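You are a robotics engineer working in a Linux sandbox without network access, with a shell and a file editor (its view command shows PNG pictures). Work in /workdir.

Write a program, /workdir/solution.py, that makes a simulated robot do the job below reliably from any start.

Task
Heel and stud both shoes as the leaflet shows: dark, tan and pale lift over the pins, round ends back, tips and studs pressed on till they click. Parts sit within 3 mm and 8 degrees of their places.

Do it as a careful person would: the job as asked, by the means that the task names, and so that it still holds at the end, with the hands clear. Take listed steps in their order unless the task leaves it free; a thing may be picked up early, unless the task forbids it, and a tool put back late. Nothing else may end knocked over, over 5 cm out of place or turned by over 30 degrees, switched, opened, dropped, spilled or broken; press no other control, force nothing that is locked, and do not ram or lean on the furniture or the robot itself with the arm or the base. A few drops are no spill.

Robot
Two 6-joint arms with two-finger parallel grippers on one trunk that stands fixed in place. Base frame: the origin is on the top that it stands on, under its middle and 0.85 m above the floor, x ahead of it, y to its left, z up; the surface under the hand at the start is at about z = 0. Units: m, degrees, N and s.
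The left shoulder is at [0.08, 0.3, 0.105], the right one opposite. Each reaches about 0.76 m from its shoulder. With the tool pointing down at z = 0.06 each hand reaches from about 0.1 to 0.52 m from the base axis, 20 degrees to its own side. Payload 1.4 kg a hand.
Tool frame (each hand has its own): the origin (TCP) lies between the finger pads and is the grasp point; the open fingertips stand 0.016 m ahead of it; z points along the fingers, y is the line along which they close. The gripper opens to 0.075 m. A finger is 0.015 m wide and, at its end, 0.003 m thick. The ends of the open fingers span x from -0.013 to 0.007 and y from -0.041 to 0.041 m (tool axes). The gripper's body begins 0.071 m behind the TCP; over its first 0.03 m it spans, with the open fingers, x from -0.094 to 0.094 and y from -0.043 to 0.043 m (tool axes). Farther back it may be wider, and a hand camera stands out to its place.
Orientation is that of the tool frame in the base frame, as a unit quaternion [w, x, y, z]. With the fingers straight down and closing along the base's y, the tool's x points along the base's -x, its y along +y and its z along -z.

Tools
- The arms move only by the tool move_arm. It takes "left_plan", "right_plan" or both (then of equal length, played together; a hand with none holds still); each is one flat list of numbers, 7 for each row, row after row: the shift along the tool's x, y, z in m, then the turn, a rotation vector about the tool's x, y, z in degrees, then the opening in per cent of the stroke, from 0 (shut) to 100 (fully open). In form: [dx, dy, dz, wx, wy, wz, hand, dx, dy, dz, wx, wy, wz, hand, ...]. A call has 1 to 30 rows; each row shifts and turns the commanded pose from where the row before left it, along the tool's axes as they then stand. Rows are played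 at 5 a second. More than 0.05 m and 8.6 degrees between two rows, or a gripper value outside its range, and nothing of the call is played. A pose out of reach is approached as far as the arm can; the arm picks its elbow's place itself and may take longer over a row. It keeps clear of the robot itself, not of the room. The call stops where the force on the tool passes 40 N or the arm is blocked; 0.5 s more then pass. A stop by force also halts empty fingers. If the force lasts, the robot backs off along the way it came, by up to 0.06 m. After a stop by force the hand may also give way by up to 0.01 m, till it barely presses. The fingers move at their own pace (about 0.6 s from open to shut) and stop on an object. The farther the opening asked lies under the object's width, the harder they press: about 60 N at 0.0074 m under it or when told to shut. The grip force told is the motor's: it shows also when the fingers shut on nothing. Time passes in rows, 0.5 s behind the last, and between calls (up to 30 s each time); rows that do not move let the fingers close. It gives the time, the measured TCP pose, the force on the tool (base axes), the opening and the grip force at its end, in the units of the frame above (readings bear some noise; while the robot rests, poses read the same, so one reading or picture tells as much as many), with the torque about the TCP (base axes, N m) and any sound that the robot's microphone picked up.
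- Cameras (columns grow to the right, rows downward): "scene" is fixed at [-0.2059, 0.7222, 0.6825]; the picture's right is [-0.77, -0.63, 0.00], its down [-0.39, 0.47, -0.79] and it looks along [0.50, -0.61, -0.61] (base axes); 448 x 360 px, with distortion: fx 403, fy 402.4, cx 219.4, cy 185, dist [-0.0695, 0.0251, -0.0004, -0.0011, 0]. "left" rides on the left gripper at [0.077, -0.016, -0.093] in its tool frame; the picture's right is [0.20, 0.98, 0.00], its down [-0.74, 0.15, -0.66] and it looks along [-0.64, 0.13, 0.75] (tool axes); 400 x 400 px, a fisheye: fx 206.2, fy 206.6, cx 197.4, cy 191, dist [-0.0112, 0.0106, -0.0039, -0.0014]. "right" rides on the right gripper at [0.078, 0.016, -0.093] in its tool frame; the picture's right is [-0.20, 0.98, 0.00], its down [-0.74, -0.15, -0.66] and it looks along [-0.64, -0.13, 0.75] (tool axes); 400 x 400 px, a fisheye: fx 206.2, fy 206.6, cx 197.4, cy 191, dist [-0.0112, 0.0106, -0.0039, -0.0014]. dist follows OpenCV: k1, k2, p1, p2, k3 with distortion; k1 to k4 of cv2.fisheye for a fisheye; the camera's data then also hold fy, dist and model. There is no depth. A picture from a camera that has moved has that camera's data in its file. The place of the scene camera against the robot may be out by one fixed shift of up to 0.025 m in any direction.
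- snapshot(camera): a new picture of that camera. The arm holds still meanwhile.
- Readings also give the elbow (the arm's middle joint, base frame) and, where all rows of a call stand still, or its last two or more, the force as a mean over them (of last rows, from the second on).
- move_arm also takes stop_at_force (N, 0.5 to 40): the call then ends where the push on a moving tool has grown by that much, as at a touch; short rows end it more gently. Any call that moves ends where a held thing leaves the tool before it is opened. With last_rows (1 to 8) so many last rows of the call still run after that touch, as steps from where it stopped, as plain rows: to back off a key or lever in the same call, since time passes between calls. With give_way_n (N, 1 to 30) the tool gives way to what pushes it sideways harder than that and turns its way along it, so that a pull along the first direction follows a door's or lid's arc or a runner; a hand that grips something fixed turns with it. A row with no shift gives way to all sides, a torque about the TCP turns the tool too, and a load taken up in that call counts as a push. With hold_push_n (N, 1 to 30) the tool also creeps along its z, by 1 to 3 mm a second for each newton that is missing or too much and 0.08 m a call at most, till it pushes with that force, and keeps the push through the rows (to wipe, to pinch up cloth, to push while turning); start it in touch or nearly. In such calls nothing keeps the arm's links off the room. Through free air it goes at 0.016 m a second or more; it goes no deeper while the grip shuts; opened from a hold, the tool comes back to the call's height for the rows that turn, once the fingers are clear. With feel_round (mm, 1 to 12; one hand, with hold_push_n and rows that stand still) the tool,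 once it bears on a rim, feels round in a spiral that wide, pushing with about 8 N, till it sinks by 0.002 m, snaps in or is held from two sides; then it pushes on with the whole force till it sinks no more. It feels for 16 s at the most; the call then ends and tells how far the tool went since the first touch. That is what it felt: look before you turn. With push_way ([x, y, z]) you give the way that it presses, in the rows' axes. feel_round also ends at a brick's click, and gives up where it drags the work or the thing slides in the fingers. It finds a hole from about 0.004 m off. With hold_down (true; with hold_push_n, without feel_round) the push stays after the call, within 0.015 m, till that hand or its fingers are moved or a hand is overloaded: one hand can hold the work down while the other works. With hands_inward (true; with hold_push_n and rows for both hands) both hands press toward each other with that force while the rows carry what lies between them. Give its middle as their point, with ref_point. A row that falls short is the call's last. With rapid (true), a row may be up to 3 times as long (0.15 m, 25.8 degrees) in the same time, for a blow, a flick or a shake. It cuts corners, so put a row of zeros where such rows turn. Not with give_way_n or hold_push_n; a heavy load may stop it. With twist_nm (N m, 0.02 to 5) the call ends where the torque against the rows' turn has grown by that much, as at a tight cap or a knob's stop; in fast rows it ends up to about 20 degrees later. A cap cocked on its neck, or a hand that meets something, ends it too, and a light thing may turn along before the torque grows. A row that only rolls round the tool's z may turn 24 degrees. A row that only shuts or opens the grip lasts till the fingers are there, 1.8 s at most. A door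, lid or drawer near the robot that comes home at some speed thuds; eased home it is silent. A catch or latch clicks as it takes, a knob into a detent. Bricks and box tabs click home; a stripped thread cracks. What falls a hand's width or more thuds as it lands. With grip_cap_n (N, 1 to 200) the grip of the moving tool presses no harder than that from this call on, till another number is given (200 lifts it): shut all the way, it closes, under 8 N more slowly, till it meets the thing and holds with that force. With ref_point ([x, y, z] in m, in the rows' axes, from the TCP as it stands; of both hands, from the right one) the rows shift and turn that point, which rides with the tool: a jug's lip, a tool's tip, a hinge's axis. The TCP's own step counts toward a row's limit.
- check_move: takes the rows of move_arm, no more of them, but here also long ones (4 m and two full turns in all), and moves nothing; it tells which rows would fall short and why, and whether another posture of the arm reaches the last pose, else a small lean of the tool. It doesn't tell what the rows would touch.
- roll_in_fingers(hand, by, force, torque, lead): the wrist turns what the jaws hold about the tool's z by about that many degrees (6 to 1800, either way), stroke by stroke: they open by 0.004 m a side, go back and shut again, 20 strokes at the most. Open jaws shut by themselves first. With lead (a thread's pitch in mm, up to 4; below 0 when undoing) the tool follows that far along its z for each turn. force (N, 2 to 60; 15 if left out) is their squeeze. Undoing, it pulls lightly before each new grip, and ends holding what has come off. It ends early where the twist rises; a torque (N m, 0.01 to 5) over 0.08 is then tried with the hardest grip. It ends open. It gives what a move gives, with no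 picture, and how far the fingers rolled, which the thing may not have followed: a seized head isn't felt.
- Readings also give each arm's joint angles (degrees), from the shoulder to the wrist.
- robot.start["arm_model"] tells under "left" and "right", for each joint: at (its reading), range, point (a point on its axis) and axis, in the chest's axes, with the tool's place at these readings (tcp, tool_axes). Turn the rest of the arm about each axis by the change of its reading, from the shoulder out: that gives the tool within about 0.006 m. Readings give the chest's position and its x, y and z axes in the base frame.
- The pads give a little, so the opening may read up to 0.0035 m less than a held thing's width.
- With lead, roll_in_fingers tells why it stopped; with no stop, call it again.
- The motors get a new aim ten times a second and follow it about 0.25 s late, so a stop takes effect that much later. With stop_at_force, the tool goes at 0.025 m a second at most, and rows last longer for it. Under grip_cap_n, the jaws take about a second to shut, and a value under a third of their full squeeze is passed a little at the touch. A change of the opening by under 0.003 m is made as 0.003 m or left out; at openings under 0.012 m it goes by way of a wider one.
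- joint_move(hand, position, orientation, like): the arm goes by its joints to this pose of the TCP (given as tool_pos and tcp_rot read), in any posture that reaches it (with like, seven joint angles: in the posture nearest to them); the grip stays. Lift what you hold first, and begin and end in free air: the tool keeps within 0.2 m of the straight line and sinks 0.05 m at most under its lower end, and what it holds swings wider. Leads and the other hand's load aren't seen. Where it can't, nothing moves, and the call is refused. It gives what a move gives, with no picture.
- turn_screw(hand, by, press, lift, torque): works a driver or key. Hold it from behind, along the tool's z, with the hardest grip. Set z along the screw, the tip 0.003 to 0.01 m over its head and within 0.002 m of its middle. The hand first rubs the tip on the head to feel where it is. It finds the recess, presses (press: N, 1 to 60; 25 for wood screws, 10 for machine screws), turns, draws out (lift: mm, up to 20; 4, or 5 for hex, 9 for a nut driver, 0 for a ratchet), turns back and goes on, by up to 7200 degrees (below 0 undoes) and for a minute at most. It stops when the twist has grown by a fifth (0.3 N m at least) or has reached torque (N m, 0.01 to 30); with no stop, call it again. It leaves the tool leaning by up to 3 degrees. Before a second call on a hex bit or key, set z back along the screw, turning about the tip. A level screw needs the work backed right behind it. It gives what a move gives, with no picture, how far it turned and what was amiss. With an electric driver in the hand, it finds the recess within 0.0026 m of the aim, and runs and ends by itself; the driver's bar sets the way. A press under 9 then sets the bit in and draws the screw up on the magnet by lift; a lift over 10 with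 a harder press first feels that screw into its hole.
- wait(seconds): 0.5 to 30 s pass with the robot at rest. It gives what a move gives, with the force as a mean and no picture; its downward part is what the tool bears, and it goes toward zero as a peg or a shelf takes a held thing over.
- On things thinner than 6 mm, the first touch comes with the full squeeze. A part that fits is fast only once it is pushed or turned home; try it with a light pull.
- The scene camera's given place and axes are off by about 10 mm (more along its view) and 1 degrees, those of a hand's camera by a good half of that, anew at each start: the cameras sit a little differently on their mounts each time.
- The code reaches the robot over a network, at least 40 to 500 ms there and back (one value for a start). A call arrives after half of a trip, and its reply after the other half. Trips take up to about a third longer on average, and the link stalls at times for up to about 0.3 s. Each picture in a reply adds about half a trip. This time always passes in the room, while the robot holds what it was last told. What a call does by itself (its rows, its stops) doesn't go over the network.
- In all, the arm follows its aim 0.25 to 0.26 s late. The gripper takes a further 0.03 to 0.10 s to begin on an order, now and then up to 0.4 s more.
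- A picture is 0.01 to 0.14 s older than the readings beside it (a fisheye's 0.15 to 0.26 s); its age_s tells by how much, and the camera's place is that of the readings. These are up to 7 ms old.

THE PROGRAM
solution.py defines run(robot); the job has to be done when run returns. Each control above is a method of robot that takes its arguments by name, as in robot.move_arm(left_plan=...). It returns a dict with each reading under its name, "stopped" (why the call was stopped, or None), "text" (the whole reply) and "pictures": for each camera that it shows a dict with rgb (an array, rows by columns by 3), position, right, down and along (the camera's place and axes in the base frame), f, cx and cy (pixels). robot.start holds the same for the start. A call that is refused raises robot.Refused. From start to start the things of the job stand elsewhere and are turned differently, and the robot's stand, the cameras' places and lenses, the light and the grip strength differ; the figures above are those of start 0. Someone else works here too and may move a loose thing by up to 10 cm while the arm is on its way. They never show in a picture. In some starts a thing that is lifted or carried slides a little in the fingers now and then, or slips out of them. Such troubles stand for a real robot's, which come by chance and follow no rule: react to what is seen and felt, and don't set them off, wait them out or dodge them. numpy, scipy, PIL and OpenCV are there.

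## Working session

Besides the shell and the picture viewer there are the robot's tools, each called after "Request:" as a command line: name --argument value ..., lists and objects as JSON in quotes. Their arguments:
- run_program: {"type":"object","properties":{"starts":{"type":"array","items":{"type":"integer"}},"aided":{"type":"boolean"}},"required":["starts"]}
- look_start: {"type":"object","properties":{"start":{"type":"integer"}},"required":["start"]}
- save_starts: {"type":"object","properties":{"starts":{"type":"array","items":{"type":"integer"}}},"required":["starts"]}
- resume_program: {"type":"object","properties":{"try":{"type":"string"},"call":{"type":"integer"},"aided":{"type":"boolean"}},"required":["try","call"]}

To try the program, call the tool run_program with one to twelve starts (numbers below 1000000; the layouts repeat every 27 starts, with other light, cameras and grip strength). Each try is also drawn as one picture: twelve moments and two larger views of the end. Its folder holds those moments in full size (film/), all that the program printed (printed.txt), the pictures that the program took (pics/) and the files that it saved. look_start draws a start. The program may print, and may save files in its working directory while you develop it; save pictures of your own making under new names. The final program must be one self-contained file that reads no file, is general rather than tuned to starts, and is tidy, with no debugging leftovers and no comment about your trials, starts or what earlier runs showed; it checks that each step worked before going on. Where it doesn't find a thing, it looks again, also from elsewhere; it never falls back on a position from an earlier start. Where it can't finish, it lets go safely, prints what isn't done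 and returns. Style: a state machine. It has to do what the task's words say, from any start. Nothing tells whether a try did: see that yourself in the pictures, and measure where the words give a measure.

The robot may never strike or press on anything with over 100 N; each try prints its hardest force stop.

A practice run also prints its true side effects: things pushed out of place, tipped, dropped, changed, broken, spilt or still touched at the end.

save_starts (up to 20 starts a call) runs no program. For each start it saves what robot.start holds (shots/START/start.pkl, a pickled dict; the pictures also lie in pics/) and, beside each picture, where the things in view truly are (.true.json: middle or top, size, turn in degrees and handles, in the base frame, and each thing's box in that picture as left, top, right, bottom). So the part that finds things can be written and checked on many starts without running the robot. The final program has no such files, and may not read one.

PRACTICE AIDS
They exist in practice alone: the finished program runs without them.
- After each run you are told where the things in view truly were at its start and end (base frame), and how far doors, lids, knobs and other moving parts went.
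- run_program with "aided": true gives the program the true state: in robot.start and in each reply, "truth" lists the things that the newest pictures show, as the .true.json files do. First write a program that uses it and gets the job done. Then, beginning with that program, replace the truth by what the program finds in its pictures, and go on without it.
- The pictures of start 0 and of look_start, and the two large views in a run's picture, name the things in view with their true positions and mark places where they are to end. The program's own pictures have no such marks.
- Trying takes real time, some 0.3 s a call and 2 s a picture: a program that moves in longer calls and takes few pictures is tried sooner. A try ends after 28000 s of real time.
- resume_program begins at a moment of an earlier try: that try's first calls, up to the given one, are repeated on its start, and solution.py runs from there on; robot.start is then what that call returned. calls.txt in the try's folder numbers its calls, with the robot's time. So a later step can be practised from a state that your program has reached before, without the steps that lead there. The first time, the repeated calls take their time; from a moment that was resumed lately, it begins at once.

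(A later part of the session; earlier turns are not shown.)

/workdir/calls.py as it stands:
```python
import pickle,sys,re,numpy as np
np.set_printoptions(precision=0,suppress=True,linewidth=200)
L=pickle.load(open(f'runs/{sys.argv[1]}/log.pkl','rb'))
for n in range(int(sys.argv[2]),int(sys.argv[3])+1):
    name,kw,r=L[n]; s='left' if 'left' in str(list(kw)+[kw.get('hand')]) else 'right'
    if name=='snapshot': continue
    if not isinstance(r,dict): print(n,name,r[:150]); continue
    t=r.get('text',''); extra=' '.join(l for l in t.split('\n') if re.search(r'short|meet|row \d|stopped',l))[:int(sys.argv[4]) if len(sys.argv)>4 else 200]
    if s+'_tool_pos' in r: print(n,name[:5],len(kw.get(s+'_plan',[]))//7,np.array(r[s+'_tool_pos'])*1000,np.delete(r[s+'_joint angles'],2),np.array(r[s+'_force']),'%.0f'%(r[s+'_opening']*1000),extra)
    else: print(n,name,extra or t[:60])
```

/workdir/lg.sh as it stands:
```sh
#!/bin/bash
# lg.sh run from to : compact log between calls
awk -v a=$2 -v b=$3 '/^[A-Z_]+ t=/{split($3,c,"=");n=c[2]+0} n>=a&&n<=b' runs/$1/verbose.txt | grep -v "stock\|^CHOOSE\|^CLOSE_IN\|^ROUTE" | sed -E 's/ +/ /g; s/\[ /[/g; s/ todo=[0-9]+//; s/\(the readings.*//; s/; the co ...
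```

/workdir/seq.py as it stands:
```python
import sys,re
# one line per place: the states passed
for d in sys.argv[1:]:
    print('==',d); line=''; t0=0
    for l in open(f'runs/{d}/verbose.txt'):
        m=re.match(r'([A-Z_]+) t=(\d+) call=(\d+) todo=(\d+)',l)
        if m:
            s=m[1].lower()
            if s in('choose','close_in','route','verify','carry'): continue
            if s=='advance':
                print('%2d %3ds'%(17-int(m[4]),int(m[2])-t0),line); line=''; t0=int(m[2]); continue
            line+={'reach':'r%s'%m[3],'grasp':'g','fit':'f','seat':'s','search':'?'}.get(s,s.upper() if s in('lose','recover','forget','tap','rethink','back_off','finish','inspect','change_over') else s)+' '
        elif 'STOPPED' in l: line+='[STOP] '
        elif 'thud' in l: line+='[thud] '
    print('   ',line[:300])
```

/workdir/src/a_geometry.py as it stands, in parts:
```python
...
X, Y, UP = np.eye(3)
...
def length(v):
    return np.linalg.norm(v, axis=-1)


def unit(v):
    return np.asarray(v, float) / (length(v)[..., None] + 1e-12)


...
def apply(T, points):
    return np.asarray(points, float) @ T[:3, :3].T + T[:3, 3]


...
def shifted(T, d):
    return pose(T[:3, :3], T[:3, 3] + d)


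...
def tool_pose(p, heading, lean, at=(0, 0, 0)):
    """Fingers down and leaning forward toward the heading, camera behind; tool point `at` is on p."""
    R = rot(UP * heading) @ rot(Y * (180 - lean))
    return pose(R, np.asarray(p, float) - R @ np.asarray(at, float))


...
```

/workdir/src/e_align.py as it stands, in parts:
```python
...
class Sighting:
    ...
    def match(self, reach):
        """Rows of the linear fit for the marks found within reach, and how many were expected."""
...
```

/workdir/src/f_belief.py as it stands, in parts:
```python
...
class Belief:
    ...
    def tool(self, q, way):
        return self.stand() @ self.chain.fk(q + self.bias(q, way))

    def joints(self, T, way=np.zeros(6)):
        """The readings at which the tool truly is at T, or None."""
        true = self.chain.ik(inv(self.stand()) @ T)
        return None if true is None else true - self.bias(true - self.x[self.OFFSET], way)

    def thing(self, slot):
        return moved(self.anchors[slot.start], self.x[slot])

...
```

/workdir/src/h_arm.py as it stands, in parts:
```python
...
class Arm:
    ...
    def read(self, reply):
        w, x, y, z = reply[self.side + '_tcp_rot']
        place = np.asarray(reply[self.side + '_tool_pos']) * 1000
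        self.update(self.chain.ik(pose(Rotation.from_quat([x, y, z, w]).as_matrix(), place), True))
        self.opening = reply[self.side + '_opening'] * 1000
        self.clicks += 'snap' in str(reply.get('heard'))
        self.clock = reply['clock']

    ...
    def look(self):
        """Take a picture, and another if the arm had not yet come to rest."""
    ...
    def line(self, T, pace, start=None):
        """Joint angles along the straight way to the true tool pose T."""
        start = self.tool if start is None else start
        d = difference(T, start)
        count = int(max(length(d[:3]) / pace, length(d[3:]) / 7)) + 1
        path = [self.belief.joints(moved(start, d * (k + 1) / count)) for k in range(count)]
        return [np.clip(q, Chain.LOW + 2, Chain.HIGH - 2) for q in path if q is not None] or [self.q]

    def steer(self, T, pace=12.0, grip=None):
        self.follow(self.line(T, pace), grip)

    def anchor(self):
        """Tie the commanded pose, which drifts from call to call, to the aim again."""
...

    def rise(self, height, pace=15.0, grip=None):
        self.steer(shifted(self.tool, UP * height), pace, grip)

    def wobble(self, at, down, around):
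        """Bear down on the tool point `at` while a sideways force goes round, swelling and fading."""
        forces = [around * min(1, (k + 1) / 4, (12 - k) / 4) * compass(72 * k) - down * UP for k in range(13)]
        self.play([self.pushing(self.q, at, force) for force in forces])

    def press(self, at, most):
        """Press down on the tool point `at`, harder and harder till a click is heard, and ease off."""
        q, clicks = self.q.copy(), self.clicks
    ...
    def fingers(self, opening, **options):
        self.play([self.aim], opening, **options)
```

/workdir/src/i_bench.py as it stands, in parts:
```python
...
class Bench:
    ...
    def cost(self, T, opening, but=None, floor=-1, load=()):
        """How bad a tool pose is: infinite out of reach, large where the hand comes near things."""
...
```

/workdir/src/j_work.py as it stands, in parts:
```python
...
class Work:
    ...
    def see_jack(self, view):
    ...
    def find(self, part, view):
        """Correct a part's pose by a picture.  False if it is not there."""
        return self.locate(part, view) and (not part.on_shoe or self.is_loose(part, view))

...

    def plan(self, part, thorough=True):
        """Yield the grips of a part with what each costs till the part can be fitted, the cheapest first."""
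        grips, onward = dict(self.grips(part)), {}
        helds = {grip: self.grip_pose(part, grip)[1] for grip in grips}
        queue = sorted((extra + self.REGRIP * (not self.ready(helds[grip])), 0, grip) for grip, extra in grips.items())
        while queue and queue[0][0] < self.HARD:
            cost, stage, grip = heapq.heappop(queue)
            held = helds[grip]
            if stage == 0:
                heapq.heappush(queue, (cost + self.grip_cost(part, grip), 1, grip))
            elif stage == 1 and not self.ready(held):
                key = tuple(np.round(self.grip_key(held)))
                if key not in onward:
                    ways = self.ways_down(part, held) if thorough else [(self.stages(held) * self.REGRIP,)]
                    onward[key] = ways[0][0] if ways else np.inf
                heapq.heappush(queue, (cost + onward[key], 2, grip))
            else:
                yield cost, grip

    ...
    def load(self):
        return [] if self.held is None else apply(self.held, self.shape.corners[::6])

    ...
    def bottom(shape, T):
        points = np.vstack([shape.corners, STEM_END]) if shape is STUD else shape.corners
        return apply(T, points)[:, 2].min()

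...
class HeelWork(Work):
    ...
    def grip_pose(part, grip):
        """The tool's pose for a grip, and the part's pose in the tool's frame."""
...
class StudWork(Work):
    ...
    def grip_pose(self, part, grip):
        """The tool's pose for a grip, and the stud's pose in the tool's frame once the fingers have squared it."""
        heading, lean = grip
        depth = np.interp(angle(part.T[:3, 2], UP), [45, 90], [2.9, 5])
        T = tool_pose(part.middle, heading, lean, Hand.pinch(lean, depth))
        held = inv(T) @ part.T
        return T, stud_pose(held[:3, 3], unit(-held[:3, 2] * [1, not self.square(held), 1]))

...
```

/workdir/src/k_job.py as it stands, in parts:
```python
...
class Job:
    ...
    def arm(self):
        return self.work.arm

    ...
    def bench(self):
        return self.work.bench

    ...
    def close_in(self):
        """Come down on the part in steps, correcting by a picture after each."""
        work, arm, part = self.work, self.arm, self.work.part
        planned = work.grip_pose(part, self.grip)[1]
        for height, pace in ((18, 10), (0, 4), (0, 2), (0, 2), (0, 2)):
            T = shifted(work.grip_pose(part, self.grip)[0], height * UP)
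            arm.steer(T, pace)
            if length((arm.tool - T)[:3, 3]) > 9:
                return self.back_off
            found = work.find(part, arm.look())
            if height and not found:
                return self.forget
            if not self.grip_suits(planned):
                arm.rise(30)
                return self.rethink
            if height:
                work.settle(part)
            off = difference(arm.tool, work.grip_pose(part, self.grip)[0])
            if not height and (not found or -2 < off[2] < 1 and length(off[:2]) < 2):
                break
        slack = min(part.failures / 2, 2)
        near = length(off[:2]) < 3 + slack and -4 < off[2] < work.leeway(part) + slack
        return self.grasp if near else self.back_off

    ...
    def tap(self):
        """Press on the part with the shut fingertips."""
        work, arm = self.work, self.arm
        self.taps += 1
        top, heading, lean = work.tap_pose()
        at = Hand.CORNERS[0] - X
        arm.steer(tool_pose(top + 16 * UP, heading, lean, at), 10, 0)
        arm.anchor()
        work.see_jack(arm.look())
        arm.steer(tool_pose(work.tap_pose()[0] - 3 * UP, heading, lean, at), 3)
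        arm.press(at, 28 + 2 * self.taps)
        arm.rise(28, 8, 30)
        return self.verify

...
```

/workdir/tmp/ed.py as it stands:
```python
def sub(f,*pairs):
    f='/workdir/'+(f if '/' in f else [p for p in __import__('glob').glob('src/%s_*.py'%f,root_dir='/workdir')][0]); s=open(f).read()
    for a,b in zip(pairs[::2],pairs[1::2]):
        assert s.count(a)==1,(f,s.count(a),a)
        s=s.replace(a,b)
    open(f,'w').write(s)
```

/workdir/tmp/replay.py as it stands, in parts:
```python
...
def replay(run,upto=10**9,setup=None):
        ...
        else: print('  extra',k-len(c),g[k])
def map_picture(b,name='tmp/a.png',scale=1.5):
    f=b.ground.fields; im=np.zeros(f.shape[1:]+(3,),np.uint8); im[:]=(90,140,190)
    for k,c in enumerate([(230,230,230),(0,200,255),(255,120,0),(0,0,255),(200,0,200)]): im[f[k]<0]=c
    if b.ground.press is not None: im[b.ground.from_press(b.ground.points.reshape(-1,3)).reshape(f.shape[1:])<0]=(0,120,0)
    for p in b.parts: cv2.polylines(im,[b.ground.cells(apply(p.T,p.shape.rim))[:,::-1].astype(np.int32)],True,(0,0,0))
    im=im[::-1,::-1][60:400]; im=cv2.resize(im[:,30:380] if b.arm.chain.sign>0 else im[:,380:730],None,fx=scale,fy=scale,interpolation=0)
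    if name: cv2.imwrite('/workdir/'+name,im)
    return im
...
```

```bash
cd /workdir && python3 seq.py 028_start10 | cut -c1-420; ./lg.sh 028_start10 505 600 150 | head -130
```

```text
== 028_start10
 1  81s calibrate survey r23 g f s 
 2  76s r46 g turn r65 g f s 
 3  40s r90 g f s 
 4  77s r115 g turn r134 g f s 
 5  43s r160 g f s 
 6 129s r187 g turn r206 g f f calibrate f s 
 7  68s r270 g f f s 
 8  55s r313 g f s 
 9  99s CHANGE_OVER calibrate survey r363 g f s 
10  50s r396 g f s 
11  69s r422 g f f s 
12  50s r460 g f s 
13 140s r488 g turn r507 BACK_OFF r523 RECOVER r525 RECOVER r527 RECOVER r529 BACK_OFF r538 g f s 
14 167s r565 RETHINK r569 RECOVER r571 BACK_OFF r579 RECOVER r584 RECOVER r589 g turn r610 g turn r629 g f s TAP 
15 190s r668 BACK_OFF r679 BACK_OFF r687 RECOVER r692 BACK_OFF r701 BACK_OFF ? ? r713 g turn r733 g f s TAP 
    r775 BACK_OFF r783 BACK_OFF ? ? r795 BACK_OFF ? ? r809 BACK_OFF ? ? r824 BACK_OFF ? ? r835 BACK_OFF ? ? r844 BACK_OFF ? ? r855 BACK_OFF ? ? r870 BACK_OFF ? ? r883 FORGET ? CHANGE_OVER calibrate survey r912 FORGET ? r919 FORGET ? ? ? ? ? ? ? ? ? ? ? ? ? ? ? ? CHANGE_OVER calibrate survey r993 BACK_OF
REACH t=871 call=507
 plan stud [167.4 -167. 11.5] 2:378/35
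 locate True o34 #512 [167. -168.7 10.6] off [-1.4 0.6 54.8] | err [2. 1.6 -1. ] tilt 0/0
 locate True o35 #514 [167.9 -168.4 9.3] off [-2.2 -0.5 19.1] | err [3.3 1.9 -2.3] tilt 0/0
 settle 9.3 -> 11.2 board 6
 locate True o32 #516 [166.2 -168.3 11.1] off [-0. 0.6 4.4] | err [1. 1.7 -0.6] tilt 0/0
 locate True o34 #518 [166.2 -168.2 11. ] off [-0.1 0.7 4.4] | err [1. 1.7 -0.6] tilt 0/0
 locate True o34 #520 [166.1 -168.1 10.7] off [-0.8 1. 4.4] | err [0.9 1.8 -0.9] tilt 0/0
 locate True o36 #522 [166. -168.4 10.6] off [0.2 0.9 4.2] | err [0.8 1.5 -1. ] tilt 0/0
BACK_OFF t=895 call=522
REACH t=898 call=523
 plan stud [193.1 -444.5 10.1] 13:80/-7
 RAISE no clear way
RECOVER t=898 call=524
REACH t=901 call=525
 plan stud [166. -168.4 10.6] 3:90/35
 RAISE no clear way
RECOVER t=901 call=526
REACH t=904 call=527
 plan stud [193.1 -444.5 10.1] 20:56/-15
 RAISE no clear way
RECOVER t=904 call=528
REACH t=906 call=529
 plan stud [308.3 -405.2 8.4] 121:279/35
 locate True o25 #534 [310.1 -405.9 9. ] off [1.2 -0.3 53.5] | err [1.4 5.2 1.7] tilt 149/152
 locate True o27 #536 [310.2 -406. 8.8] off [0.9 -1.4 18. ] | err [1.5 5.1 1.6] tilt 149/152
 settle 8.8 -> 8.5 board 30
BACK_OFF t=922 call=537
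REACH t=924 call=538
 plan stud [166. -168.4 10.6] 14:138/35
 locate True o35 #543 [166.1 -168.6 10.6] off [-0.6 -0.1 55.1] | err [1. 1.1 -1. ] tilt 0/0
 locate True o33 #545 [166.3 -168.3 10.5] off [-2.1 -1.5 18.3] | err [1.2 1.4 -1.1] tilt 0/0
 settle 10.5 -> 11.4 board 6
 locate True o34 #547 [166.9 -168.9 11.4] off [-1.3 -0.3 0.6] | err [1.9 0.7 -0.2] tilt 0/0
GRASP t=944 call=547
 measure True o20 #550 open 15.8 [5. 0.3 14. ] slant 32
CARRY t=948 call=550
 measure True o20 #553 open 15.8 [4.8 0.5 14. ] slant 30
 jack True 0.88/45/h4/s1.4 #553 held at [1.8 1.3 23. ] | err [0.9 0.4 -1.2] tilt 17/12
FIT t=955 call=553
 measure True o19 #555 open 16.6 [4.8 0.4 14. ] slant 31
 jack True 0.86/49/h4/s1.8 #555 held at [0.5 0.2 10.8] | err [0.5 0.2 -0.4] tilt 14/10
 measure True o15 #559 open 16.6 [4.5 0.3 13.7] slant 32
 jack True 0.87/47/h3/s2.2 #559 held at [-1. -0.7 1.1] | err [0.5 -0.3 -0.2] tilt 2/1
 thread True [0. 0.] [-1. -0.7 1.1] | err [0.5 -0.3 -0.2] tilt 2/1
SEAT t=968 call=559
 HEARD snap call 560
 press (27,) [0.8 -0.1 -0.7 -0.1 -0. -0.1] [1.4, 1.3, 16.3]
VERIFY t=977 call=564
 jack True 0.83/45/h3/s1.5 #565
 in_place True o34 #565 | err [1.4 0.3 -0.4] tilt 0/0
ADVANCE t=977 call=565
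REACH t=977 call=565
 plan stud [193.1 -444.5 10.1] 43:80/-7
 locate True o36 #569 [191.9 -451.2 9.3] off [1.3 6. 55.2] | err [-1.3 1.8 -0.5] tilt 42/41
RETHINK t=984 call=569
REACH t=984 call=569
 plan stud [287. -137.9 4.5] 93:342/-30
 RAISE no clear way
RECOVER t=984 call=570
REACH t=990 call=571
 plan stud [310.2 -406.3 8.5] 127:91/-30
 locate True o34 #575 [309.8 -408. 8.6] off [0.7 0.7 55. ] | err [0.6 1.4 1.4] tilt 148/152
 locate True o35 #577 [309.9 -408.4 7.3] off [-0.7 0.3 19.6] | err [0.6 1. 0. ] tilt 148/152
 settle 7.3 -> 8.6 board 32
BACK_OFF t=1003 call=578
REACH t=1004 call=579
 plan stud [191.9 -451.2 9.3] 47:332/35
 plan stud [191.9 -451.2 9.3] 62:308/35
 plan stud [191.9 -451.2 9.3] 110:320/35
 plan stud [191.9 -451.2 9.3] 113:272/-30
 RAISE no clear way
RECOVER t=1004 call=583
REACH t=1010 call=584
 plan stud [191.9 -451.2 9.3] 47:332/35
 plan stud [191.9 -451.2 9.3] 62:308/35
 plan stud [191.9 -451.2 9.3] 110:320/35
 plan stud [191.9 -451.2 9.3] 117:296/35
 RAISE no clear way
RECOVER t=1010 call=588
REACH t=1015 call=589
 plan stud [287. -137.9 4.5] 118:342/-30
 locate True o36 #593 [289.5 -136.1 4.8] off [-3.2 -0.6 53. ] | err [1.3 0.5 0.1] tilt 180/180
 locate True o36 #595 [290. -136.3 7.2] off [-0.8 0.1 12.2] | err [1.9 0.2 2.5] tilt 180/180
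 settle 7.2 -> 4.6 board 30
 locate True o25 #597 [290.2 -136.3 4.6] off [-1.7 1.1 3.9] | err [2.1 0.1 -0. ] tilt 180/180
 locate False o14 #599 [290.2 -136.3 4.6] off [-1.4 0.3 3.5] | err [2.1 0.1 -0. ] tilt 180/180
GRASP t=1032 call=599
```

```bash
cd /workdir && cat tmp/hv.py | head -20; ./lg.sh 028_start10 660 890 130 | grep -vE "^ (jack|measure|in_place|press|thread|ways|settle)" | head -120
```

```text
# hv.py run n n n ... : crops round the fingertips with the believed stud and true stud marked
import sys
args=sys.argv[1:]
exec(open('/workdir/tmp/replay.py').read())
R={r['n']:r for r in looks(args[0])}
ims=[]
for n in map(int,args[1:]):
    r=R[n]; v=view_of(r); c=v.project(apply(inv(r['mount']),np.array([[0,0,14.]])))[0].round().astype(int)
    it=[]
    T=r['tool']@r['held'] if r['held'] is not None else r['T']
    if T is not None and r['shape']=='stud': it.append((v.project(apply(inv(v.pose),apply(T,np.vstack([STUD.corners[::2],STEM_END])))),(0,255,0)))
    tr=truths(r,'stud'); 
    if tr: it.append((v.project(apply(inv(v.pose),np.array([t[1] for t in tr]))),(0,0,255)))
    ims.append(draw(v,it,4,(c[0]-35,c[1]-35,c[0]+35,c[1]+35),'%d %s'%(n,r['state'])))
sheet(ims,min(len(ims),4))
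VERIFY t=1144 call=667
ADVANCE t=1144 call=668
REACH t=1144 call=668
 plan stud [191.9 -451.2 9.3] 54:332/35
 plan stud [191.9 -451.2 9.3] 77:308/35
 plan stud [191.9 -451.2 9.3] 110:320/35
 plan stud [191.9 -451.2 9.3] 119:404/-30
 locate True o36 #675 [192.7 -450.4 9.4] off [-0.8 -1.1 55. ] | err [-0.9 2.4 -0.5] tilt 42/41
 locate True o36 #677 [192.7 -450.6 9.7] off [-1.8 0.7 16. ] | err [-0.9 2.2 -0.2] tilt 42/41
BACK_OFF t=1162 call=678
REACH t=1164 call=679
 plan stud [309.8 -408.5 8.6] 157:444/-30
 locate True o36 #683 [310.6 -407.3 8.7] off [0.5 -2. 54.4] | err [0.9 1.8 1.4] tilt 148/152
 locate True o36 #685 [310.6 -407. 10. ] off [-0.8 -1.8 14.8] | err [1. 2.1 2.7] tilt 147/152
BACK_OFF t=1176 call=686
REACH t=1178 call=687
 plan stud [192.7 -450.6 9.4] 55:330/35
 plan stud [192.7 -450.6 9.4] 74:306/35
 plan stud [192.7 -450.6 9.4] 118:318/35
 plan stud [192.7 -450.6 9.4] 123:246/35
 RAISE no clear way
RECOVER t=1178 call=691
REACH t=1184 call=692
 plan stud [310.7 -406.9 8.7] 157:277/35
 locate True o25 #697 [310.3 -406.8 8.6] off [0.3 0.5 52.6] | err [0.8 2.3 1.3] tilt 147/152
 locate True o24 #699 [310.4 -406.8 8.5] off [0.7 1. 16.7] | err [0.8 2.3 1.2] tilt 147/152
BACK_OFF t=1202 call=700
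REACH t=1204 call=701
 plan stud [310.4 -406.7 8.6] 170:97/-30
 locate True o34 #706 [310.1 -407.1 8.5] off [0.5 1.6 53. ] | err [0.5 1.9 1.2] tilt 147/152
 locate True o36 #708 [310.1 -406.8 8.6] off [-0.3 1.2 17. ] | err [0.6 2.3 1.3] tilt 147/152
BACK_OFF t=1222 call=709
SEARCH t=1224 call=710
SEARCH t=1224 call=710
REACH t=1230 call=713
 plan stud [193.3 -449.6 9.4] 55:337/35
 plan stud [193.3 -449.6 9.4] 76:301/35
 locate True o34 #718 [193. -449.4 9.4] off [0.6 0.2 52.2] | err [-0.4 3.7 -0.5] tilt 42/41
 locate True o30 #720 [193. -449.5 9.3] off [-0.7 0.8 15.5] | err [-0.4 3.5 -0.6] tilt 42/41
 locate True o29 #722 [193.1 -449.6 9.3] off [0.9 0.8 -1.3] | err [-0.3 3.4 -0.6] tilt 42/41
GRASP t=1246 call=722
TURN t=1250 call=725
 locate True o35 #733 [388.7 -329.9 9.7] off [-1.8 -2.5 27.7] | err [0.4 1.3 -0.1] tilt 42/41
REACH t=1263 call=733
 plan stud [388.7 -329.9 9.7] 3:341/-7
 locate True o36 #737 [388.3 -330.4 9.5] off [1.4 2. 53.4] | err [0.1 0.7 -0.3] tilt 42/41
 locate True o36 #739 [388.4 -330.3 9.5] off [0.7 0.9 16. ] | err [0.1 0.8 -0.3] tilt 42/41
 locate True o36 #741 [388.5 -330.4 9.4] off [-3. 1.6 -1.9] | err [0.2 0.6 -0.4] tilt 42/41
 locate True o36 #743 [388.6 -330.3 9.4] off [1.2 0.4 2.7] | err [0.3 0.7 -0.4] tilt 42/41
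 locate True o36 #745 [388.5 -330.4 9.4] off [-0.3 0.2 0.2] | err [0.2 0.6 -0.4] tilt 42/41
GRASP t=1281 call=745
CARRY t=1286 call=748
FIT t=1293 call=751
SEAT t=1309 call=759
VERIFY t=1321 call=766
TAP t=1321 call=767
 HEARD snap call 772
VERIFY t=1334 call=774
ADVANCE t=1334 call=775
REACH t=1334 call=775
 plan stud [310.5 -406.9 8.6] 185:277/35
 locate True o23 #779 [309.6 -406.5 9.4] off [3.3 -1.6 54.4] | err [-0.4 2.6 2.1] tilt 147/152
 locate True o30 #781 [309.9 -407.3 8.1] off [-1.2 -0.3 17.2] | err [-0.1 1.8 0.8] tilt 147/152
BACK_OFF t=1350 call=782
REACH t=1351 call=783
 plan stud [309.9 -406.7 8.6] 197:445/-30
 locate True o35 #788 [310.3 -407.2 8.5] off [-0.6 2.9 53.1] | err [0.3 1.9 1.2] tilt 147/152
 locate True o36 #790 [310.4 -407.1 8.6] off [-0.2 -0.9 16.5] | err [0.4 2. 1.2] tilt 147/152
BACK_OFF t=1370 call=791
SEARCH t=1371 call=792
SEARCH t=1371 call=792
REACH t=1378 call=795
 plan stud [310.4 -407.1 8.6] 207:421/-15
 locate True o33 #799 [310.1 -407.2 8.6] off [0.4 0.1 52.9] | err [16.8 -334.1 -125.6] tilt 147/0
 locate True o19 #801 [310.1 -407.2 8.6] off [-0.7 1.4 17.8] | err [0.2 1.9 1.2] tilt 147/152
BACK_OFF t=1394 call=802
SEARCH t=1396 call=803
SEARCH t=1403 call=806
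REACH t=1409 call=809
 plan stud [310.1 -407.3 8.6] 209:288/35
 locate True o25 #813 [309.9 -407.2 8.6] off [3.9 0.1 54.9] | err [-0. 1.9 1.2] tilt 147/152
 locate True o32 #815 [310. -407. 8.5] off [0.1 -0. 15.5] | err [0.1 2.1 1.1] tilt 147/152
BACK_OFF t=1424 call=816
SEARCH t=1426 call=817
SEARCH t=1434 call=820
REACH t=1442 call=824
 plan stud [310. -406.9 8.5] 221:97/-30
 locate True o34 #828 [309.7 -407.2 8.5] off [-0.4 -1.5 53.4] | err [-0.2 1.9 1.1] tilt 147/152
 locate True o36 #830 [309.9 -406.5 8.6] off [-1.4 -0.4 17.8] | err [-0.1 2.6 1.3] tilt 147/152
BACK_OFF t=1458 call=831
SEARCH t=1460 call=832
SEARCH t=1464 call=835
REACH t=1464 call=835
 plan stud [309.9 -406.5 8.6] 224:277/35
 locate True o20 #840 [309.9 -406.6 8.7] off [-0.7 0.3 51.7] | err [-0. 2.6 1.4] tilt 147/152
 locate True o30 #842 [309.9 -406.5 8.7] off [0.5 -0.9 16.6] | err [-0.1 2.6 1.4] tilt 147/152
BACK_OFF t=1485 call=843
SEARCH t=1486 call=844
SEARCH t=1486 call=844
REACH t=1486 call=844
 plan stud [309.9 -406.5 8.7] 225:421/-15
 locate True o33 #848 [309.9 -406.9 8.6] off [2.4 0.7 54.3] | err [16.5 -333.8 -125.5] tilt 147/0
 locate True o15 #850 [309.9 -406.9 8.7] off [-1.2 0.6 17.2] | err [-0.1 2.2 1.3] tilt 147/152
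BACK_OFF t=1502 call=851
SEARCH t=1504 call=852
SEARCH t=1504 call=852
REACH t=1510 call=855
 plan stud [309.9 -406.9 8.6] 240:445/-30
 locate True o34 #859 [310.1 -407. 8.7] off [-0.6 -0. 52.3] | err [0.2 2.1 1.3] tilt 147/152
 locate True o36 #861 [310.1 -407.1 8.6] off [0. -0.4 17.1] | err [0.2 2. 1.3] tilt 147/152
BACK_OFF t=1524 call=862
SEARCH t=1526 call=863
SEARCH t=1530 call=866
REACH t=1538 call=870
 plan stud [310.1 -407.1 8.6] 252:289/35
 locate True o26 #875 [309.8 -407.1 8.6] off [5.4 -1. 57.2] | err [-0.2 2. 1.3] tilt 147/152
BACK_OFF t=1552 call=876
SEARCH t=1554 call=877
SEARCH t=1562 call=880
REACH t=1567 call=883
```

Request:
look_start --start 10

```text
clock: 0.0
left_tool_pos: [0.3984, 0.2957, 0.1265]
left_tcp_rot: [-0.001, 0.0, 1.0, -0.003]
left_force: [-0.7, -0.2, 0.7]
left_moment: [-0.01, -0.01, -0.02]
left_opening: 0.0749
left_grasp_force: 0.1
left_joint angles: [0.5, 25.1, 0.0, 73.5, 81.5, 89.6, 0.5]
left_elbow: [0.1919, 0.2989, 0.344]
right_tool_pos: [0.3972, -0.2955, 0.1114]
right_tcp_rot: [-0.002, 0.0, 1.0, 0.003]
right_force: [-0.3, 0.6, -0.6]
right_moment: [0.0, 0.0, -0.01]
right_opening: 0.0749
right_grasp_force: 0.1
right_joint angles: [0.5, 24.6, 0.0, 77.6, 78.0, 89.7, 0.5]
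right_elbow: [0.19, -0.2992, 0.3449]
chest position: [-0.0002, -0.0, 0.105]
chest axes: [[1.0, 0.0, 0.0], [0.0, 1.0, 0.0], [0.0, 0.0, 1.0]]
pictures: runs/029_start10/pics/000_scene.png, runs/029_start10/pics/000_right.png, runs/029_start10/pics/000_left.png
```

```bash
cd /workdir && python3 calls.py 028_start10 683 688 260; python3 calls.py 028_start10 697 702 260;  python3 calls.py 028_start10 706 711 260; cat > tmp/a.py <<'E'
exec(open('/workdir/tmp/replay.py').read())
log=pickle.load(open('/workdir/runs/028_start10/log.pkl','rb'))
ims=[]
for n in (683,685,697,699,706,708):
    p=log[n][2]['pictures']['right']; im=cv2.imdecode(p['rgb'],-1)[...,::-1].copy(); cv2.putText(im,str(n),(5,20),0,.7,(0,0,255),2); ims.append(im)
cv2.imwrite('tmp/a.png',np.vstack([np.hstack(ims[:3]),np.hstack(ims[3:])]))
E
python3 tmp/a.py
```

```text
684 move_ 5 [ 314. -409.   39.] [  4.   9. 128.  49. 122. -77.] [ 0. -2.  4.] 36 
686 move_ 6 [ 313. -409.   37.] [  4.  10. 128.  47. 124. -76.] [-3.  4. 11.] 36 
687 move_ 4 [ 313. -405.   62.] [  4.   6. 124.  55. 122. -76.] [ 0.  0. -2.] 36 
688 check_move right hand would fall short: row 3, 4, 5 (row 3: the arm would meet the robot's body; short by 0.003 m and 4.0 degrees; no clear posture reaches the last pose from here; it does with the tool turned by [8.0, 13.0, 0.0] degrees about the base axes)
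698 move_ 5 [ 318. -410.   41.] [-10.  -4. 130.  41. 126.  72.] [1. 0. 3.] 36 
700 move_ 6 [ 318. -411.   36.] [-10.  -3. 131.  40. 126.  72.] [ 0.  4. 14.] 36 
701 move_ 4 [ 320. -407.   66.] [ -9.  -6. 126.  47. 126.  72.] [-1. -0. -4.] 36 
702 check_move every row is in reach
707 move_ 5 [ 313. -407.   40.] [  4.   1. 136.  41. 122. -91.] [0. 0. 2.] 36 
709 move_ 6 [ 312. -407.   36.] [  5.   2. 137.  39. 124. -90.] [-2.  8. 14.] 36 
710 move_ 4 [ 313. -404.   66.] [  6.  -2. 133.  47. 123. -90.] [ 1. -0. -2.] 36 
711 move_ 22 [ 299. -305.  145.] [ -6.  -4. 103.  77.  94.  46.] [-1. -0. -3.] 75 
```

View /workdir/tmp/a.png

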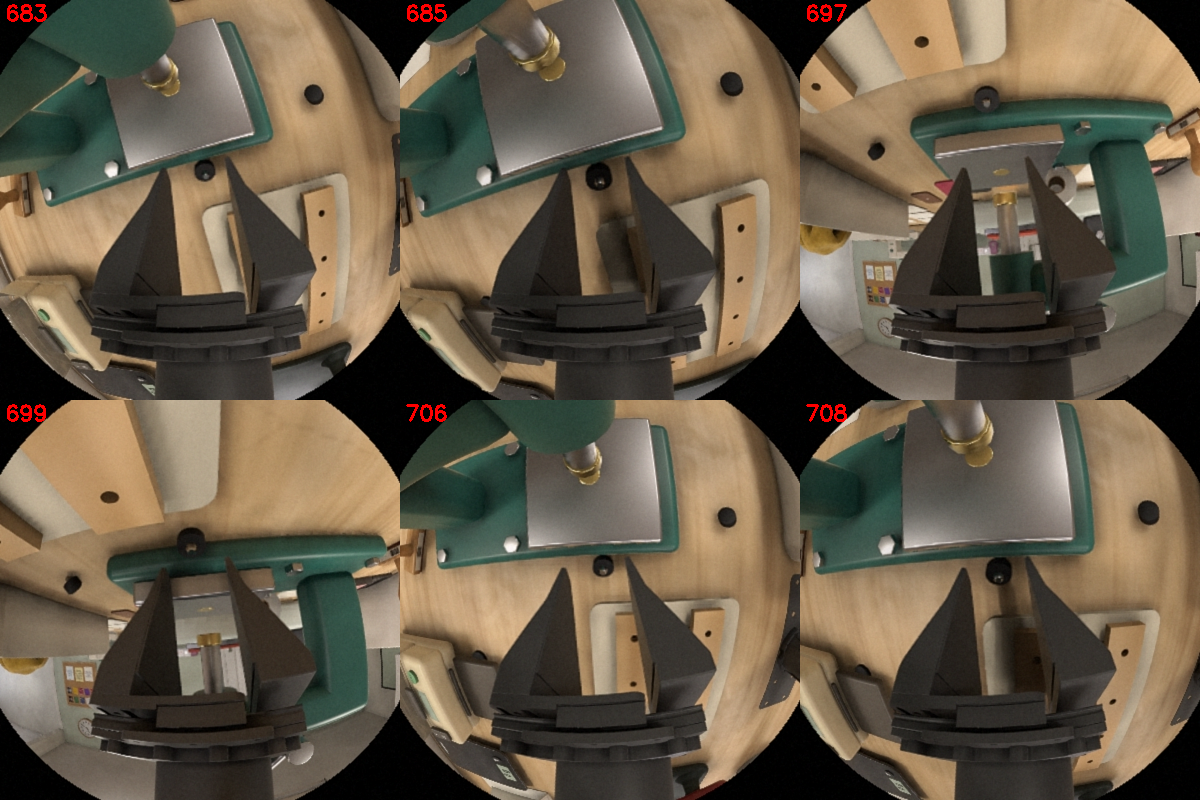

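```bash
cd /workdir && python3 seq.py 028_start6 | cut -c1-200 | sed -n 9,14p; grep -n -m3 "^TAP" runs/028_start6/verbose.txt; cat calls.py
```

```text
 8  62s r236 RETHINK r240 g turn r259 g f s 
 9 216s CHANGE_OVER calibrate survey r308 g f s TAP [STOP] TAP [STOP] [thud] INSPECT survey r397 g f s 
10  40s r428 g f s 
11  47s r457 g f s 
12  47s r492 g f s 
13 197s r522 g turn r542 g turn r562 g turn r581 g turn r600 g turn r619 RETHINK r623 g f s TAP 
321:TAP t=465 call=345 todo=8
329:TAP t=479 call=356 todo=8
584:TAP t=909 call=652 todo=4
import pickle,sys,re,numpy as np
np.set_printoptions(precision=0,suppress=True,linewidth=200)
L=pickle.load(open(f'runs/{sys.argv[1]}/log.pkl','rb'))
for n in range(int(sys.argv[2]),int(sys.argv[3])+1):
    name,kw,r=L[n]; s='left' if 'left' in str(list(kw)+[kw.get('hand')]) else 'right'
    if name=='snapshot': continue
    if not isinstance(r,dict): print(n,name,r[:150]); continue
    t=r.get('text',''); extra=' '.join(l for l in t.split('\n') if re.search(r'short|meet|row \d|stopped',l))[:int(sys.argv[4]) if len(sys.argv)>4 else 200]
    if s+'_tool_pos' in r: print(n,name[:5],len(kw.get(s+'_plan',[]))//7,np.array(r[s+'_tool_pos'])*1000,np.delete(r[s+'_joint angles'],2),np.array(r[s+'_force']),'%.0f'%(r[s+'_opening']*1000),extra)
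    else: print(n,name,extra or t[:60])
```

```bash
cd /workdir && sed -n 305,345p runs/028_start6/verbose.txt | cut -c1-170; python3 calls.py 028_start6 334 368 60; cat > tmp/t_press.py <<'E'
import re,glob,collections
rows=[]
for f in sorted(glob.glob('/workdir/runs/02[4-8]_start*/verbose.txt')):
    L=open(f).read().split('\n'); st=None; ev=[]; cur=None
    for l in L:
        m=re.match(r'([A-Z_]+) t=\d+ call=(\d+) todo=(\d+)',l)
        if m:
            st=m[1]; todo=int(m[3])
            if st=='SEAT': cur=[f.split('/')[3],todo,int(m[2]),'']; rows.append(cur)
            if st=='TAP' and cur: cur[3]+='T'
            if st=='ADVANCE': cur=None
        elif cur is not None:
            if 'HEARD' in l: cur[3]+='!' if 'snap' in l else 'u'
            if 'STOPPED' in l: cur[3]+='b' if 'blocked' in l else 'F' if 'force' in l else 'x'
            if l.startswith('   press'): cur[3]+='p'
c=collections.defaultdict(collections.Counter)
for r in rows:
    if r[1]<=10: c[r[1]][r[3]]+=1
for k in sorted(c,reverse=True): print(k,dict(c[k].most_common()))
E
python3 tmp/t_press.py
```

```text
CARRY t=431 call=319 todo=8
   measure True o19 #324 open 16.9 [ 4.6 -0.5 13.5] slant 30
   jack True 0.76/19/h4/s1.2 #324 held at [-1.3  3.5 22.8] | err [ 1.4  1.8 -1.4] tilt 16/11
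FIT t=438 call=324 todo=8
   measure True o16 #326 open 16.9 [ 4.8 -0.5 13.6] slant 30
   jack True 0.82/23/h4/s1.4 #326 held at [ 3.3  3.3 10.5] | err [ 1.9  1.4 -0.8] tilt 15/10
   measure True o20 #329 open 16.9 [ 5.2 -0.5 13.9] slant 30
   jack True 0.81/22/h4/s2.1 #329 held at [ 1.9  1.4 15. ] | err [ 1.4  1.6 -1.3] tilt 15/10
   measure True o18 #334 open 16.9 [ 5.2 -0.4 14. ] slant 30
   jack True 0.78/21/h3/s2.3 #334 held at [ 0.8  1.3 -0.2] | err [ 0.9  1.8 -1.6] tilt 1/3
   thread True [0. 0.] [ 0.8  1.3 -0.2] | err [ 0.9  1.8 -1.6] tilt 1/3
SEAT t=452 call=334 todo=8
   press (27,) [ 0.4 -0.5  0.9  0.  -0.  -0.1] [-3.9, -8.0, 23.5]
VERIFY t=465 call=343 todo=8
   jack True 0.78/21/h3/s3.2 #345
   in_place True o35 #345 | err [ 0.1  0.4 -1.4] tilt 0/0
TAP t=465 call=345 todo=8
   jack True 0.76/19/h4/s0.9 #349
   STOPPED move_arm stopped in row 4 (right hand): the arm was blocked (hand on something outside); the commanded pose is now the measured one
   RAISE stopped in row 4 (right hand): the arm was blocked (hand on something outside); the commanded pose is now the measured one
   press (30,) [-1.6  1.6 -7.2 -0.5  1.   0.5] [0.8, 2.0, 24.4]
VERIFY t=479 call=354 todo=8
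   jack True 0.83/24/h3/s1.4 #356
   in_place True o36 #356 | err [ 0.1  0.4 -1.4] tilt 0/0
TAP t=479 call=356 todo=8
   jack True 0.81/22/h3/s1.5 #361
   STOPPED move_arm stopped in row 4 (right hand): the force on the tool passed its limit at 40 N (the readings are from after the stop); the commanded pose is now the me
   RAISE stopped in row 4 (right hand): the force on the tool passed its limit at 40 N (the readings are from after the stop); the commanded pose is now the measured one
   press (32,) [ 3.2  9.6 -2.8  1.9 -0.4  0.4] [1.8, 3.2, 29.6]
   HEARD thud call 366
VERIFY t=494 call=366 todo=8
   jack True 0.79/23/h4/s1.0 #368
   in_place False o10 #368 | err [-29.6 314.1 128.6] tilt 0/0
INSPECT t=494 call=368 todo=8
   find_jack True 0.83/76/h4/s0.5 [268.4  46.7  -0. ]
   jack True 0.79/64/h4/s0.4 #375
   jack True 0.86/57/h5/s1.0 #378
   jack True 0.75/18/h4/s1.2 #382
   in_place False o0 #382 | err [-28.5 314.2 128.7] tilt 0/0
   stock #382 st(201,-234|90)x3 st(265,-243|0)x3 st(402,-369|180)x3 st(365,-153|0)x3 st(388,-318|0)x3 st(310,-408|180)x3 st(351,-401|0)x3 st(73,-506|0)x1 st(486,-213|42)x
   jack True 0.91/58/h7/s0.9 #385
335 move_ 5 [338. 172. 160.] [60. 48. 33. 65. 91.  1.] [-3. -7. 11.] 17 
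336 move_ 4 [335. 172. 155.] [60. 48. 32. 66. 91.  1.] [-4. -7. 18.] 17 
337 move_ 3 [334. 172. 147.] [60. 49. 32. 66. 91.  1.] [-4. -8. 24.] 17 
338 move_ 8 [340. 173. 165.] [60. 48. 31. 65. 92.  1.] [3. 3. 7.] 17 
339 move_ 1 [340. 173. 165.] [60. 48. 31. 65. 92.  1.] [3. 4. 3.] 27 right hand out of reach, approached as far as the arm can: r
340 joint 0 [341. 173. 165.] [60. 48. 31. 65. 92.  1.] [4. 5. 4.] 27 
341 move_ 2 [341. 173. 166.] [60. 50. 26. 68. 92.  1.] [5. 7. 6.] 27 
342 joint 0 [341. 173. 166.] [60. 50. 27. 68. 92.  1.] [3. 4. 4.] 27 
343 wait 0 [341. 173. 166.] [60. 50. 27. 68. 92.  1.] [2. 6. 4.] 27 
346 move_ 4 [340. 170. 191.] [60. 43. 36. 62. 92.  0.] [6. 8. 5.] 17 
347 joint 0 [340. 170. 191.] [60. 43. 36. 62. 92.  0.] [4. 7. 4.] 17 
350 move_ 8 [340. 171. 171.] [60. 40. 46. 54. 92.  0.] [4. 6. 4.] 17 
351 move_ 10 [337. 170. 159.] [60. 41. 47. 55. 91.  0.] [-1. -0. 15.] 17 
352 move_ 4 [335. 169. 150.] [60. 42. 46. 56. 91.  0.] [ 1.  2. 24.] 17 
353 move_ 4 [339. 172. 164.] [60. 41. 46. 55. 91.  0.] [1. 5. 9.] 17 stopped in row 4 (right hand): the arm was blocked (hand on 
354 move_ 5 [336. 168. 170.] [60. 47. 32. 66. 91.  0.] [ -6. -10.  -5.] 30 
357 move_ 3 [336. 167. 171.] [60. 44. 37. 63. 91.  1.] [5. 8. 4.] 17 
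358 joint 0 [337. 167. 176.] [60. 43. 38. 62. 91.  1.] [ 2.  3. -1.] 17 
359 wait 0 [338. 168. 177.] [60. 43. 38. 62. 91.  1.] [ 2.  2. -1.] 17 
362 move_ 4 [340. 170. 176.] [60. 40. 46. 55. 92.  1.] [5. 6. 5.] 17 
363 move_ 10 [336. 169. 166.] [60. 40. 46. 56. 91.  1.] [-0. -0. 18.] 17 
364 move_ 5 [335. 169. 158.] [60. 41. 46. 56. 91.  1.] [ 2.  3. 30.] 17 
365 move_ 4 [343. 180. 173.] [60. 40. 46. 52. 91.  1.] [0. 0. 3.] 17 stopped in row 4 (right hand): the force on the tool passed 
366 move_ 5 [336. 169. 178.] [60. 48. 28. 68. 91.  1.] [-5. -9. -5.] 30 
10 {'!p': 33}
9 {'!p': 31}
8 {'!p': 23, 'bpT!p': 5, 'bp!': 1, 'p!': 1, 'pT!p': 1, 'pTbpTFpu': 1}
7 {'!p': 22, 'pT!p': 4, 'bpT!p': 2, 'bp!': 2, '!up!': 1}
6 {'!p': 21, 'p!': 3, 'bp!': 3, 'pT!p': 2, '': 1, 'bpT!p': 1, '!up!': 1}
5 {'!p': 26, 'pT!p': 3, 'bp!': 1, 'bpT!p': 1}
4 {'!p': 16, 'pT!p': 10, 'p!': 3, 'bp!': 1}
3 {'!p': 17, 'pT!p': 11, 'p!': 2}
2 {'pT!p': 20, '!p': 6, 'p!': 2, '!up': 1, 'bpT!p': 1}
1 {'pT!p': 19, '!p': 6, '!up': 1}
```

```bash
cd /workdir && cat > tmp/t_press2.py <<'E'
import re,glob,pickle,numpy as np,sys
np.set_printoptions(precision=0,suppress=True,linewidth=200)
for run in sys.argv[1:]:
    L=pickle.load(open(f'/workdir/runs/{run}/log.pkl','rb')); V=open(f'/workdir/runs/{run}/verbose.txt').read()
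    st=[(m[1],int(m[2]),int(m[3])) for m in re.finditer(r'([A-Z_]+) t=\d+ call=(\d+) todo=(\d+)',V)]
    print(run); line={}
    for (s,c,t),(s2,c2,_) in zip(st,st[1:]):
        if s in('SEAT','TAP') and t<=8:
            out=[]
            for n in range(c+1,c2+1):
                r=L[n][2]
                if L[n][0]=='move_arm' and isinstance(r,dict):
                    f=r['right_force']; z=''
                    if f[2]>9 or r['stopped'] or r.get('heard'):
                        tr=[x for x in r.get('truth') or [] if 'stud' in x['name']]; p=np.array(r['right_tool_pos'])
                        x=min(tr,key=lambda x:np.linalg.norm(np.array(x['centre'])-p)) if tr else None
                        out.append('%.0f/%.0f%s%s'%(f[2],np.hypot(*f[:2]),'b' if r['stopped'] else '','!' if 'snap' in str(r.get('heard')) else '')+('(%d)'%(x['centre'][2]*1000-130) if x else ''))
            line[t]=line.get(t,'')+' '+s[0]+' '+' '.join(out)
    for t in line: print('  ',t,line[t])
E
python3 tmp/t_press2.py 028_start6 028_start8 028_start4 028_start7 028_start12 028_start14
```

```text
028_start6
   8  S 11/8(8) 18/8(8) 24/9(8) T 15/1(8) 24/2(8) 9/5b(8) T 18/0(13) 30/4(13) 3/1b(13) -5/10(-109) S 18/2!(7)
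   7  S 14/4!(7)
   6  S 17/1!(7)
   5  S 14/4!(7)
   4  S 15/2(9) 20/0(8) 30/3(8) T 17/1!(7)
   3  S 14/3(7) 21/2(7) 30/4(7) 5/2!(7)
   2  S 14/1(8) 22/3(8) 30/2(8) T 15/2(8) 22/1!(7)
028_start8
   8  S 17/3(8) 25/2!(7)
   7  S 13/2!(7)
   6  S 16/2(8) 22/1!(7)
   5  S 14/3!(7)
028_start4
   8  S 16/2(7) 24/0!(7)
   7  S 15/2(8) 24/3(8) 25/9(8) T 18/1!(7)
   6  S 16/0(8) 24/2!(7) -4/12(7) -1/4!(7)
   5  S 13/2(10) 23/1(10) 34/4(10) T 16/2!(7)
   4  S 16/1(-121) 24/2(-121) 32/4(-121) T 17/1!(7)
   3  S 16/1(8) 20/2(8) 26/3!(7)
   2  S 17/3(11) 22/5(11) 29/2(11) T 18/1(8) 23/1!(7)
   1  S 16/3(11) 23/5(11) 23/3(11) T 17/2!(7)
028_start7
   8  S 17/1(9) 22/1(9) 4/0b(9) T 18/3!(7)
   7  S 14/2(8) 23/1!(7)
   6  S 13/3(8) 20/5!(7)
   5  S 15/1!(7)
   4  S 16/1!(7)
   3  S 16/1(8) 21/1!(7)
   2  S 16/1(9) 23/2(9) 30/1(9) T 18/1!(7)
   1  S 16/2(10) 22/1(10) 30/2(10) T 18/1!(7)
028_start12
   8  S 16/2(8) 19/4!(7)
   7  S 16/2!(7)
   6  S 15/2!(7)
   5  S 16/0!(7)
   4  S 15/2!(7)
   3  S 15/3(8) 21/3!(7)
   2  S 17/2(8) 19/1!(7)
   1  S 1/0!(7)
028_start14
   8  S 18/3(-122) 23/2!(-122)
   7  S 15/0(8) 24/2!(7)
   6  S 15/3!(7)
   5  S 16/0(8) 20/2!(7)
   4  S 16/1(8) 21/2(7) 25/2(7) 2/1!(7)
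   3  S 17/2(9) 22/2(9) 30/3(9) T 14/1!(7)
   2  S 15/1(11) 20/0(11) 28/3(11) T 15/0!(7)
   1  S 14/3(10) 22/1(10) 31/5(10) T 16/2(8) 23/2!(7)
```

```bash
cd /workdir && cat > tmp/e1.py <<'E'
exec(open('/workdir/tmp/ed.py').read())
sub('h','''    def rise(self, height, pace=15.0, grip=None):
        self.steer(shifted(self.tool, UP * height), pace, grip)
''','''    def rise(self, height, pace=15.0, grip=None):
        """Go up or down.  An arm that is nearly stretched draws in as it rises."""
        inward = unit((self.chain.base - self.tool[:3, 3]) * [1, 1, 0])
        for share in (0, 0.25, 0.5):
            T = shifted(self.tool, height * UP + share * max(height, 0) * inward)
            q = self.belief.joints(T)
            if q is not None and q[2] > 33:
                break
        self.steer(T, pace, grip)
''')
sub('k','''        arm.steer(tool_pose(top + 16 * UP, heading, lean, at), 10, 0)
        arm.anchor()
        work.see_jack(arm.look())
''','''        arm.steer(tool_pose(top + 16 * UP, heading, lean, at), 10)
        arm.anchor()
        if apply(arm.tool, at)[2] < top[2] + 5:
            arm.rise(20)
            return self.verify
        arm.fingers(0)
        work.see_jack(arm.look())
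''','''        for height, pace in ((18, 10), (0, 4), (0, 2), (0, 2), (0, 2)):
            T = shifted(work.grip_pose(part, self.grip)[0], height * UP)
            arm.steer(T, pace)
            if length((arm.tool - T)[:3, 3]) > 9:
                return self.back_off
            found = work.find(part, arm.look())
''','''        aside = work.way_in(part, self.grip)
        for height, pace in ((18, 10), (0, 4), (0, 2), (0, 2), (0, 2)):
            if pace == 4 and aside.any():
                arm.steer(shifted(work.grip_pose(part, self.grip)[0], aside), pace)
            T = shifted(work.grip_pose(part, self.grip)[0], height * UP + aside * (height > 0))
            arm.steer(T, pace)
            if length((arm.tool - T)[:3, 3]) > 9:
                return self.back_off
            found = work.find(part, arm.look())
''','''        near = length(off[:2]) < 3 + slack and''','''        near = length(off[:2]) < 3 + slack + length(aside) / 5 and''')
sub('j','''    def plan(self, part, thorough=True):
''','''    def way_in(self, part, grip):
        """The level offset at which the fingers come down, to slide in from there to a part that lies against a thing."""
        T, held = self.grip_pose(part, grip)
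        opening, floor = self.opening(part.shape, held), self.bottom(part.shape, part.T) + 6
        offsets = np.outer([0, 8, -8], unit(np.cross(T[:3, 1], UP)))
        costs = [self.bench.cost(shifted(T, offset), opening, part, floor) + 20 * offset.any() for offset in offsets]
        return offsets[np.argmin(costs)]

    def plan(self, part, thorough=True):
''')
E
python3 tmp/e1.py; for r in runs/02[478]_start*; do n=$(grep -c "^LOSE" $r/verbose.txt); [ $n -gt 0 ] && echo -n "$(basename $r):$n "; done; echo; python3 seq.py 028_start4 028_start12 | cut -c1-260
```

```text
024_start16:1 027_start21:1 027_start23:2 027_start26:1 027_start30:1 028_start12:1 028_start18:1 028_start7:1 
== 028_start4
 1  74s calibrate survey r19 g f s 
 2  86s r42 g turn r63 g f s 
 3  41s r88 g f s 
 4  46s r111 g f s 
 5  47s r140 g f s 
 6  42s r169 g f s 
 7  52s r194 g f s 
 8  77s r224 g turn r243 g f s 
 9 125s CHANGE_OVER calibrate survey r296 g f f s 
10  99s r339 BACK_OFF r354 g f s TAP 
11 127s r396 RECOVER r410 RETHINK r425 BACK_OFF r440 g f s 
12 109s r470 g turn r491 g f s TAP 
13 130s r530 BACK_OFF r545 g turn r566 g f s TAP 
14 387s r605 BACK_OFF r620 g turn r645 g turn r670 g turn r693 g f f calibrate f f f f f turn r797 g f s 
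15 151s r829 g turn r848 g f f calibrate f s TAP 
16 219s r916 g turn r937 g turn r958 g turn r981 g f f calibrate f s TAP 
    FINISH 
== 028_start12
 1  66s calibrate survey r19 g f s 
 2  82s ? ? r48 g turn r68 g f s 
 3  38s r91 g f s 
 4  60s r114 g turn r133 g f s 
 5  35s r156 g f s 
 6  68s r179 g turn r198 g f s 
 7  37s r227 g f s 
 8  74s r252 g turn r272 g f s 
 9  86s CHANGE_OVER calibrate survey r320 g f s 
10  48s r350 g f s 
11 132s r382 g f [STOP] [thud] RECOVER LOSE INSPECT survey r428 g f s 
12  51s r460 g f s 
13  71s r488 g BACK_OFF r501 RETHINK r505 g f s 
14 128s r532 BACK_OFF r547 g turn r566 BACK_OFF r581 g f s 
15  50s r614 g f s 
16 209s ? ? ? ? ? ? ? ? ? ? ? ? ? ? ? ? ? CHANGE_OVER calibrate survey r697 g BACK_OFF r708 g BACK_OFF r721 g BACK_OFF r732 RETHINK r736 g f s 
    FINISH 
```

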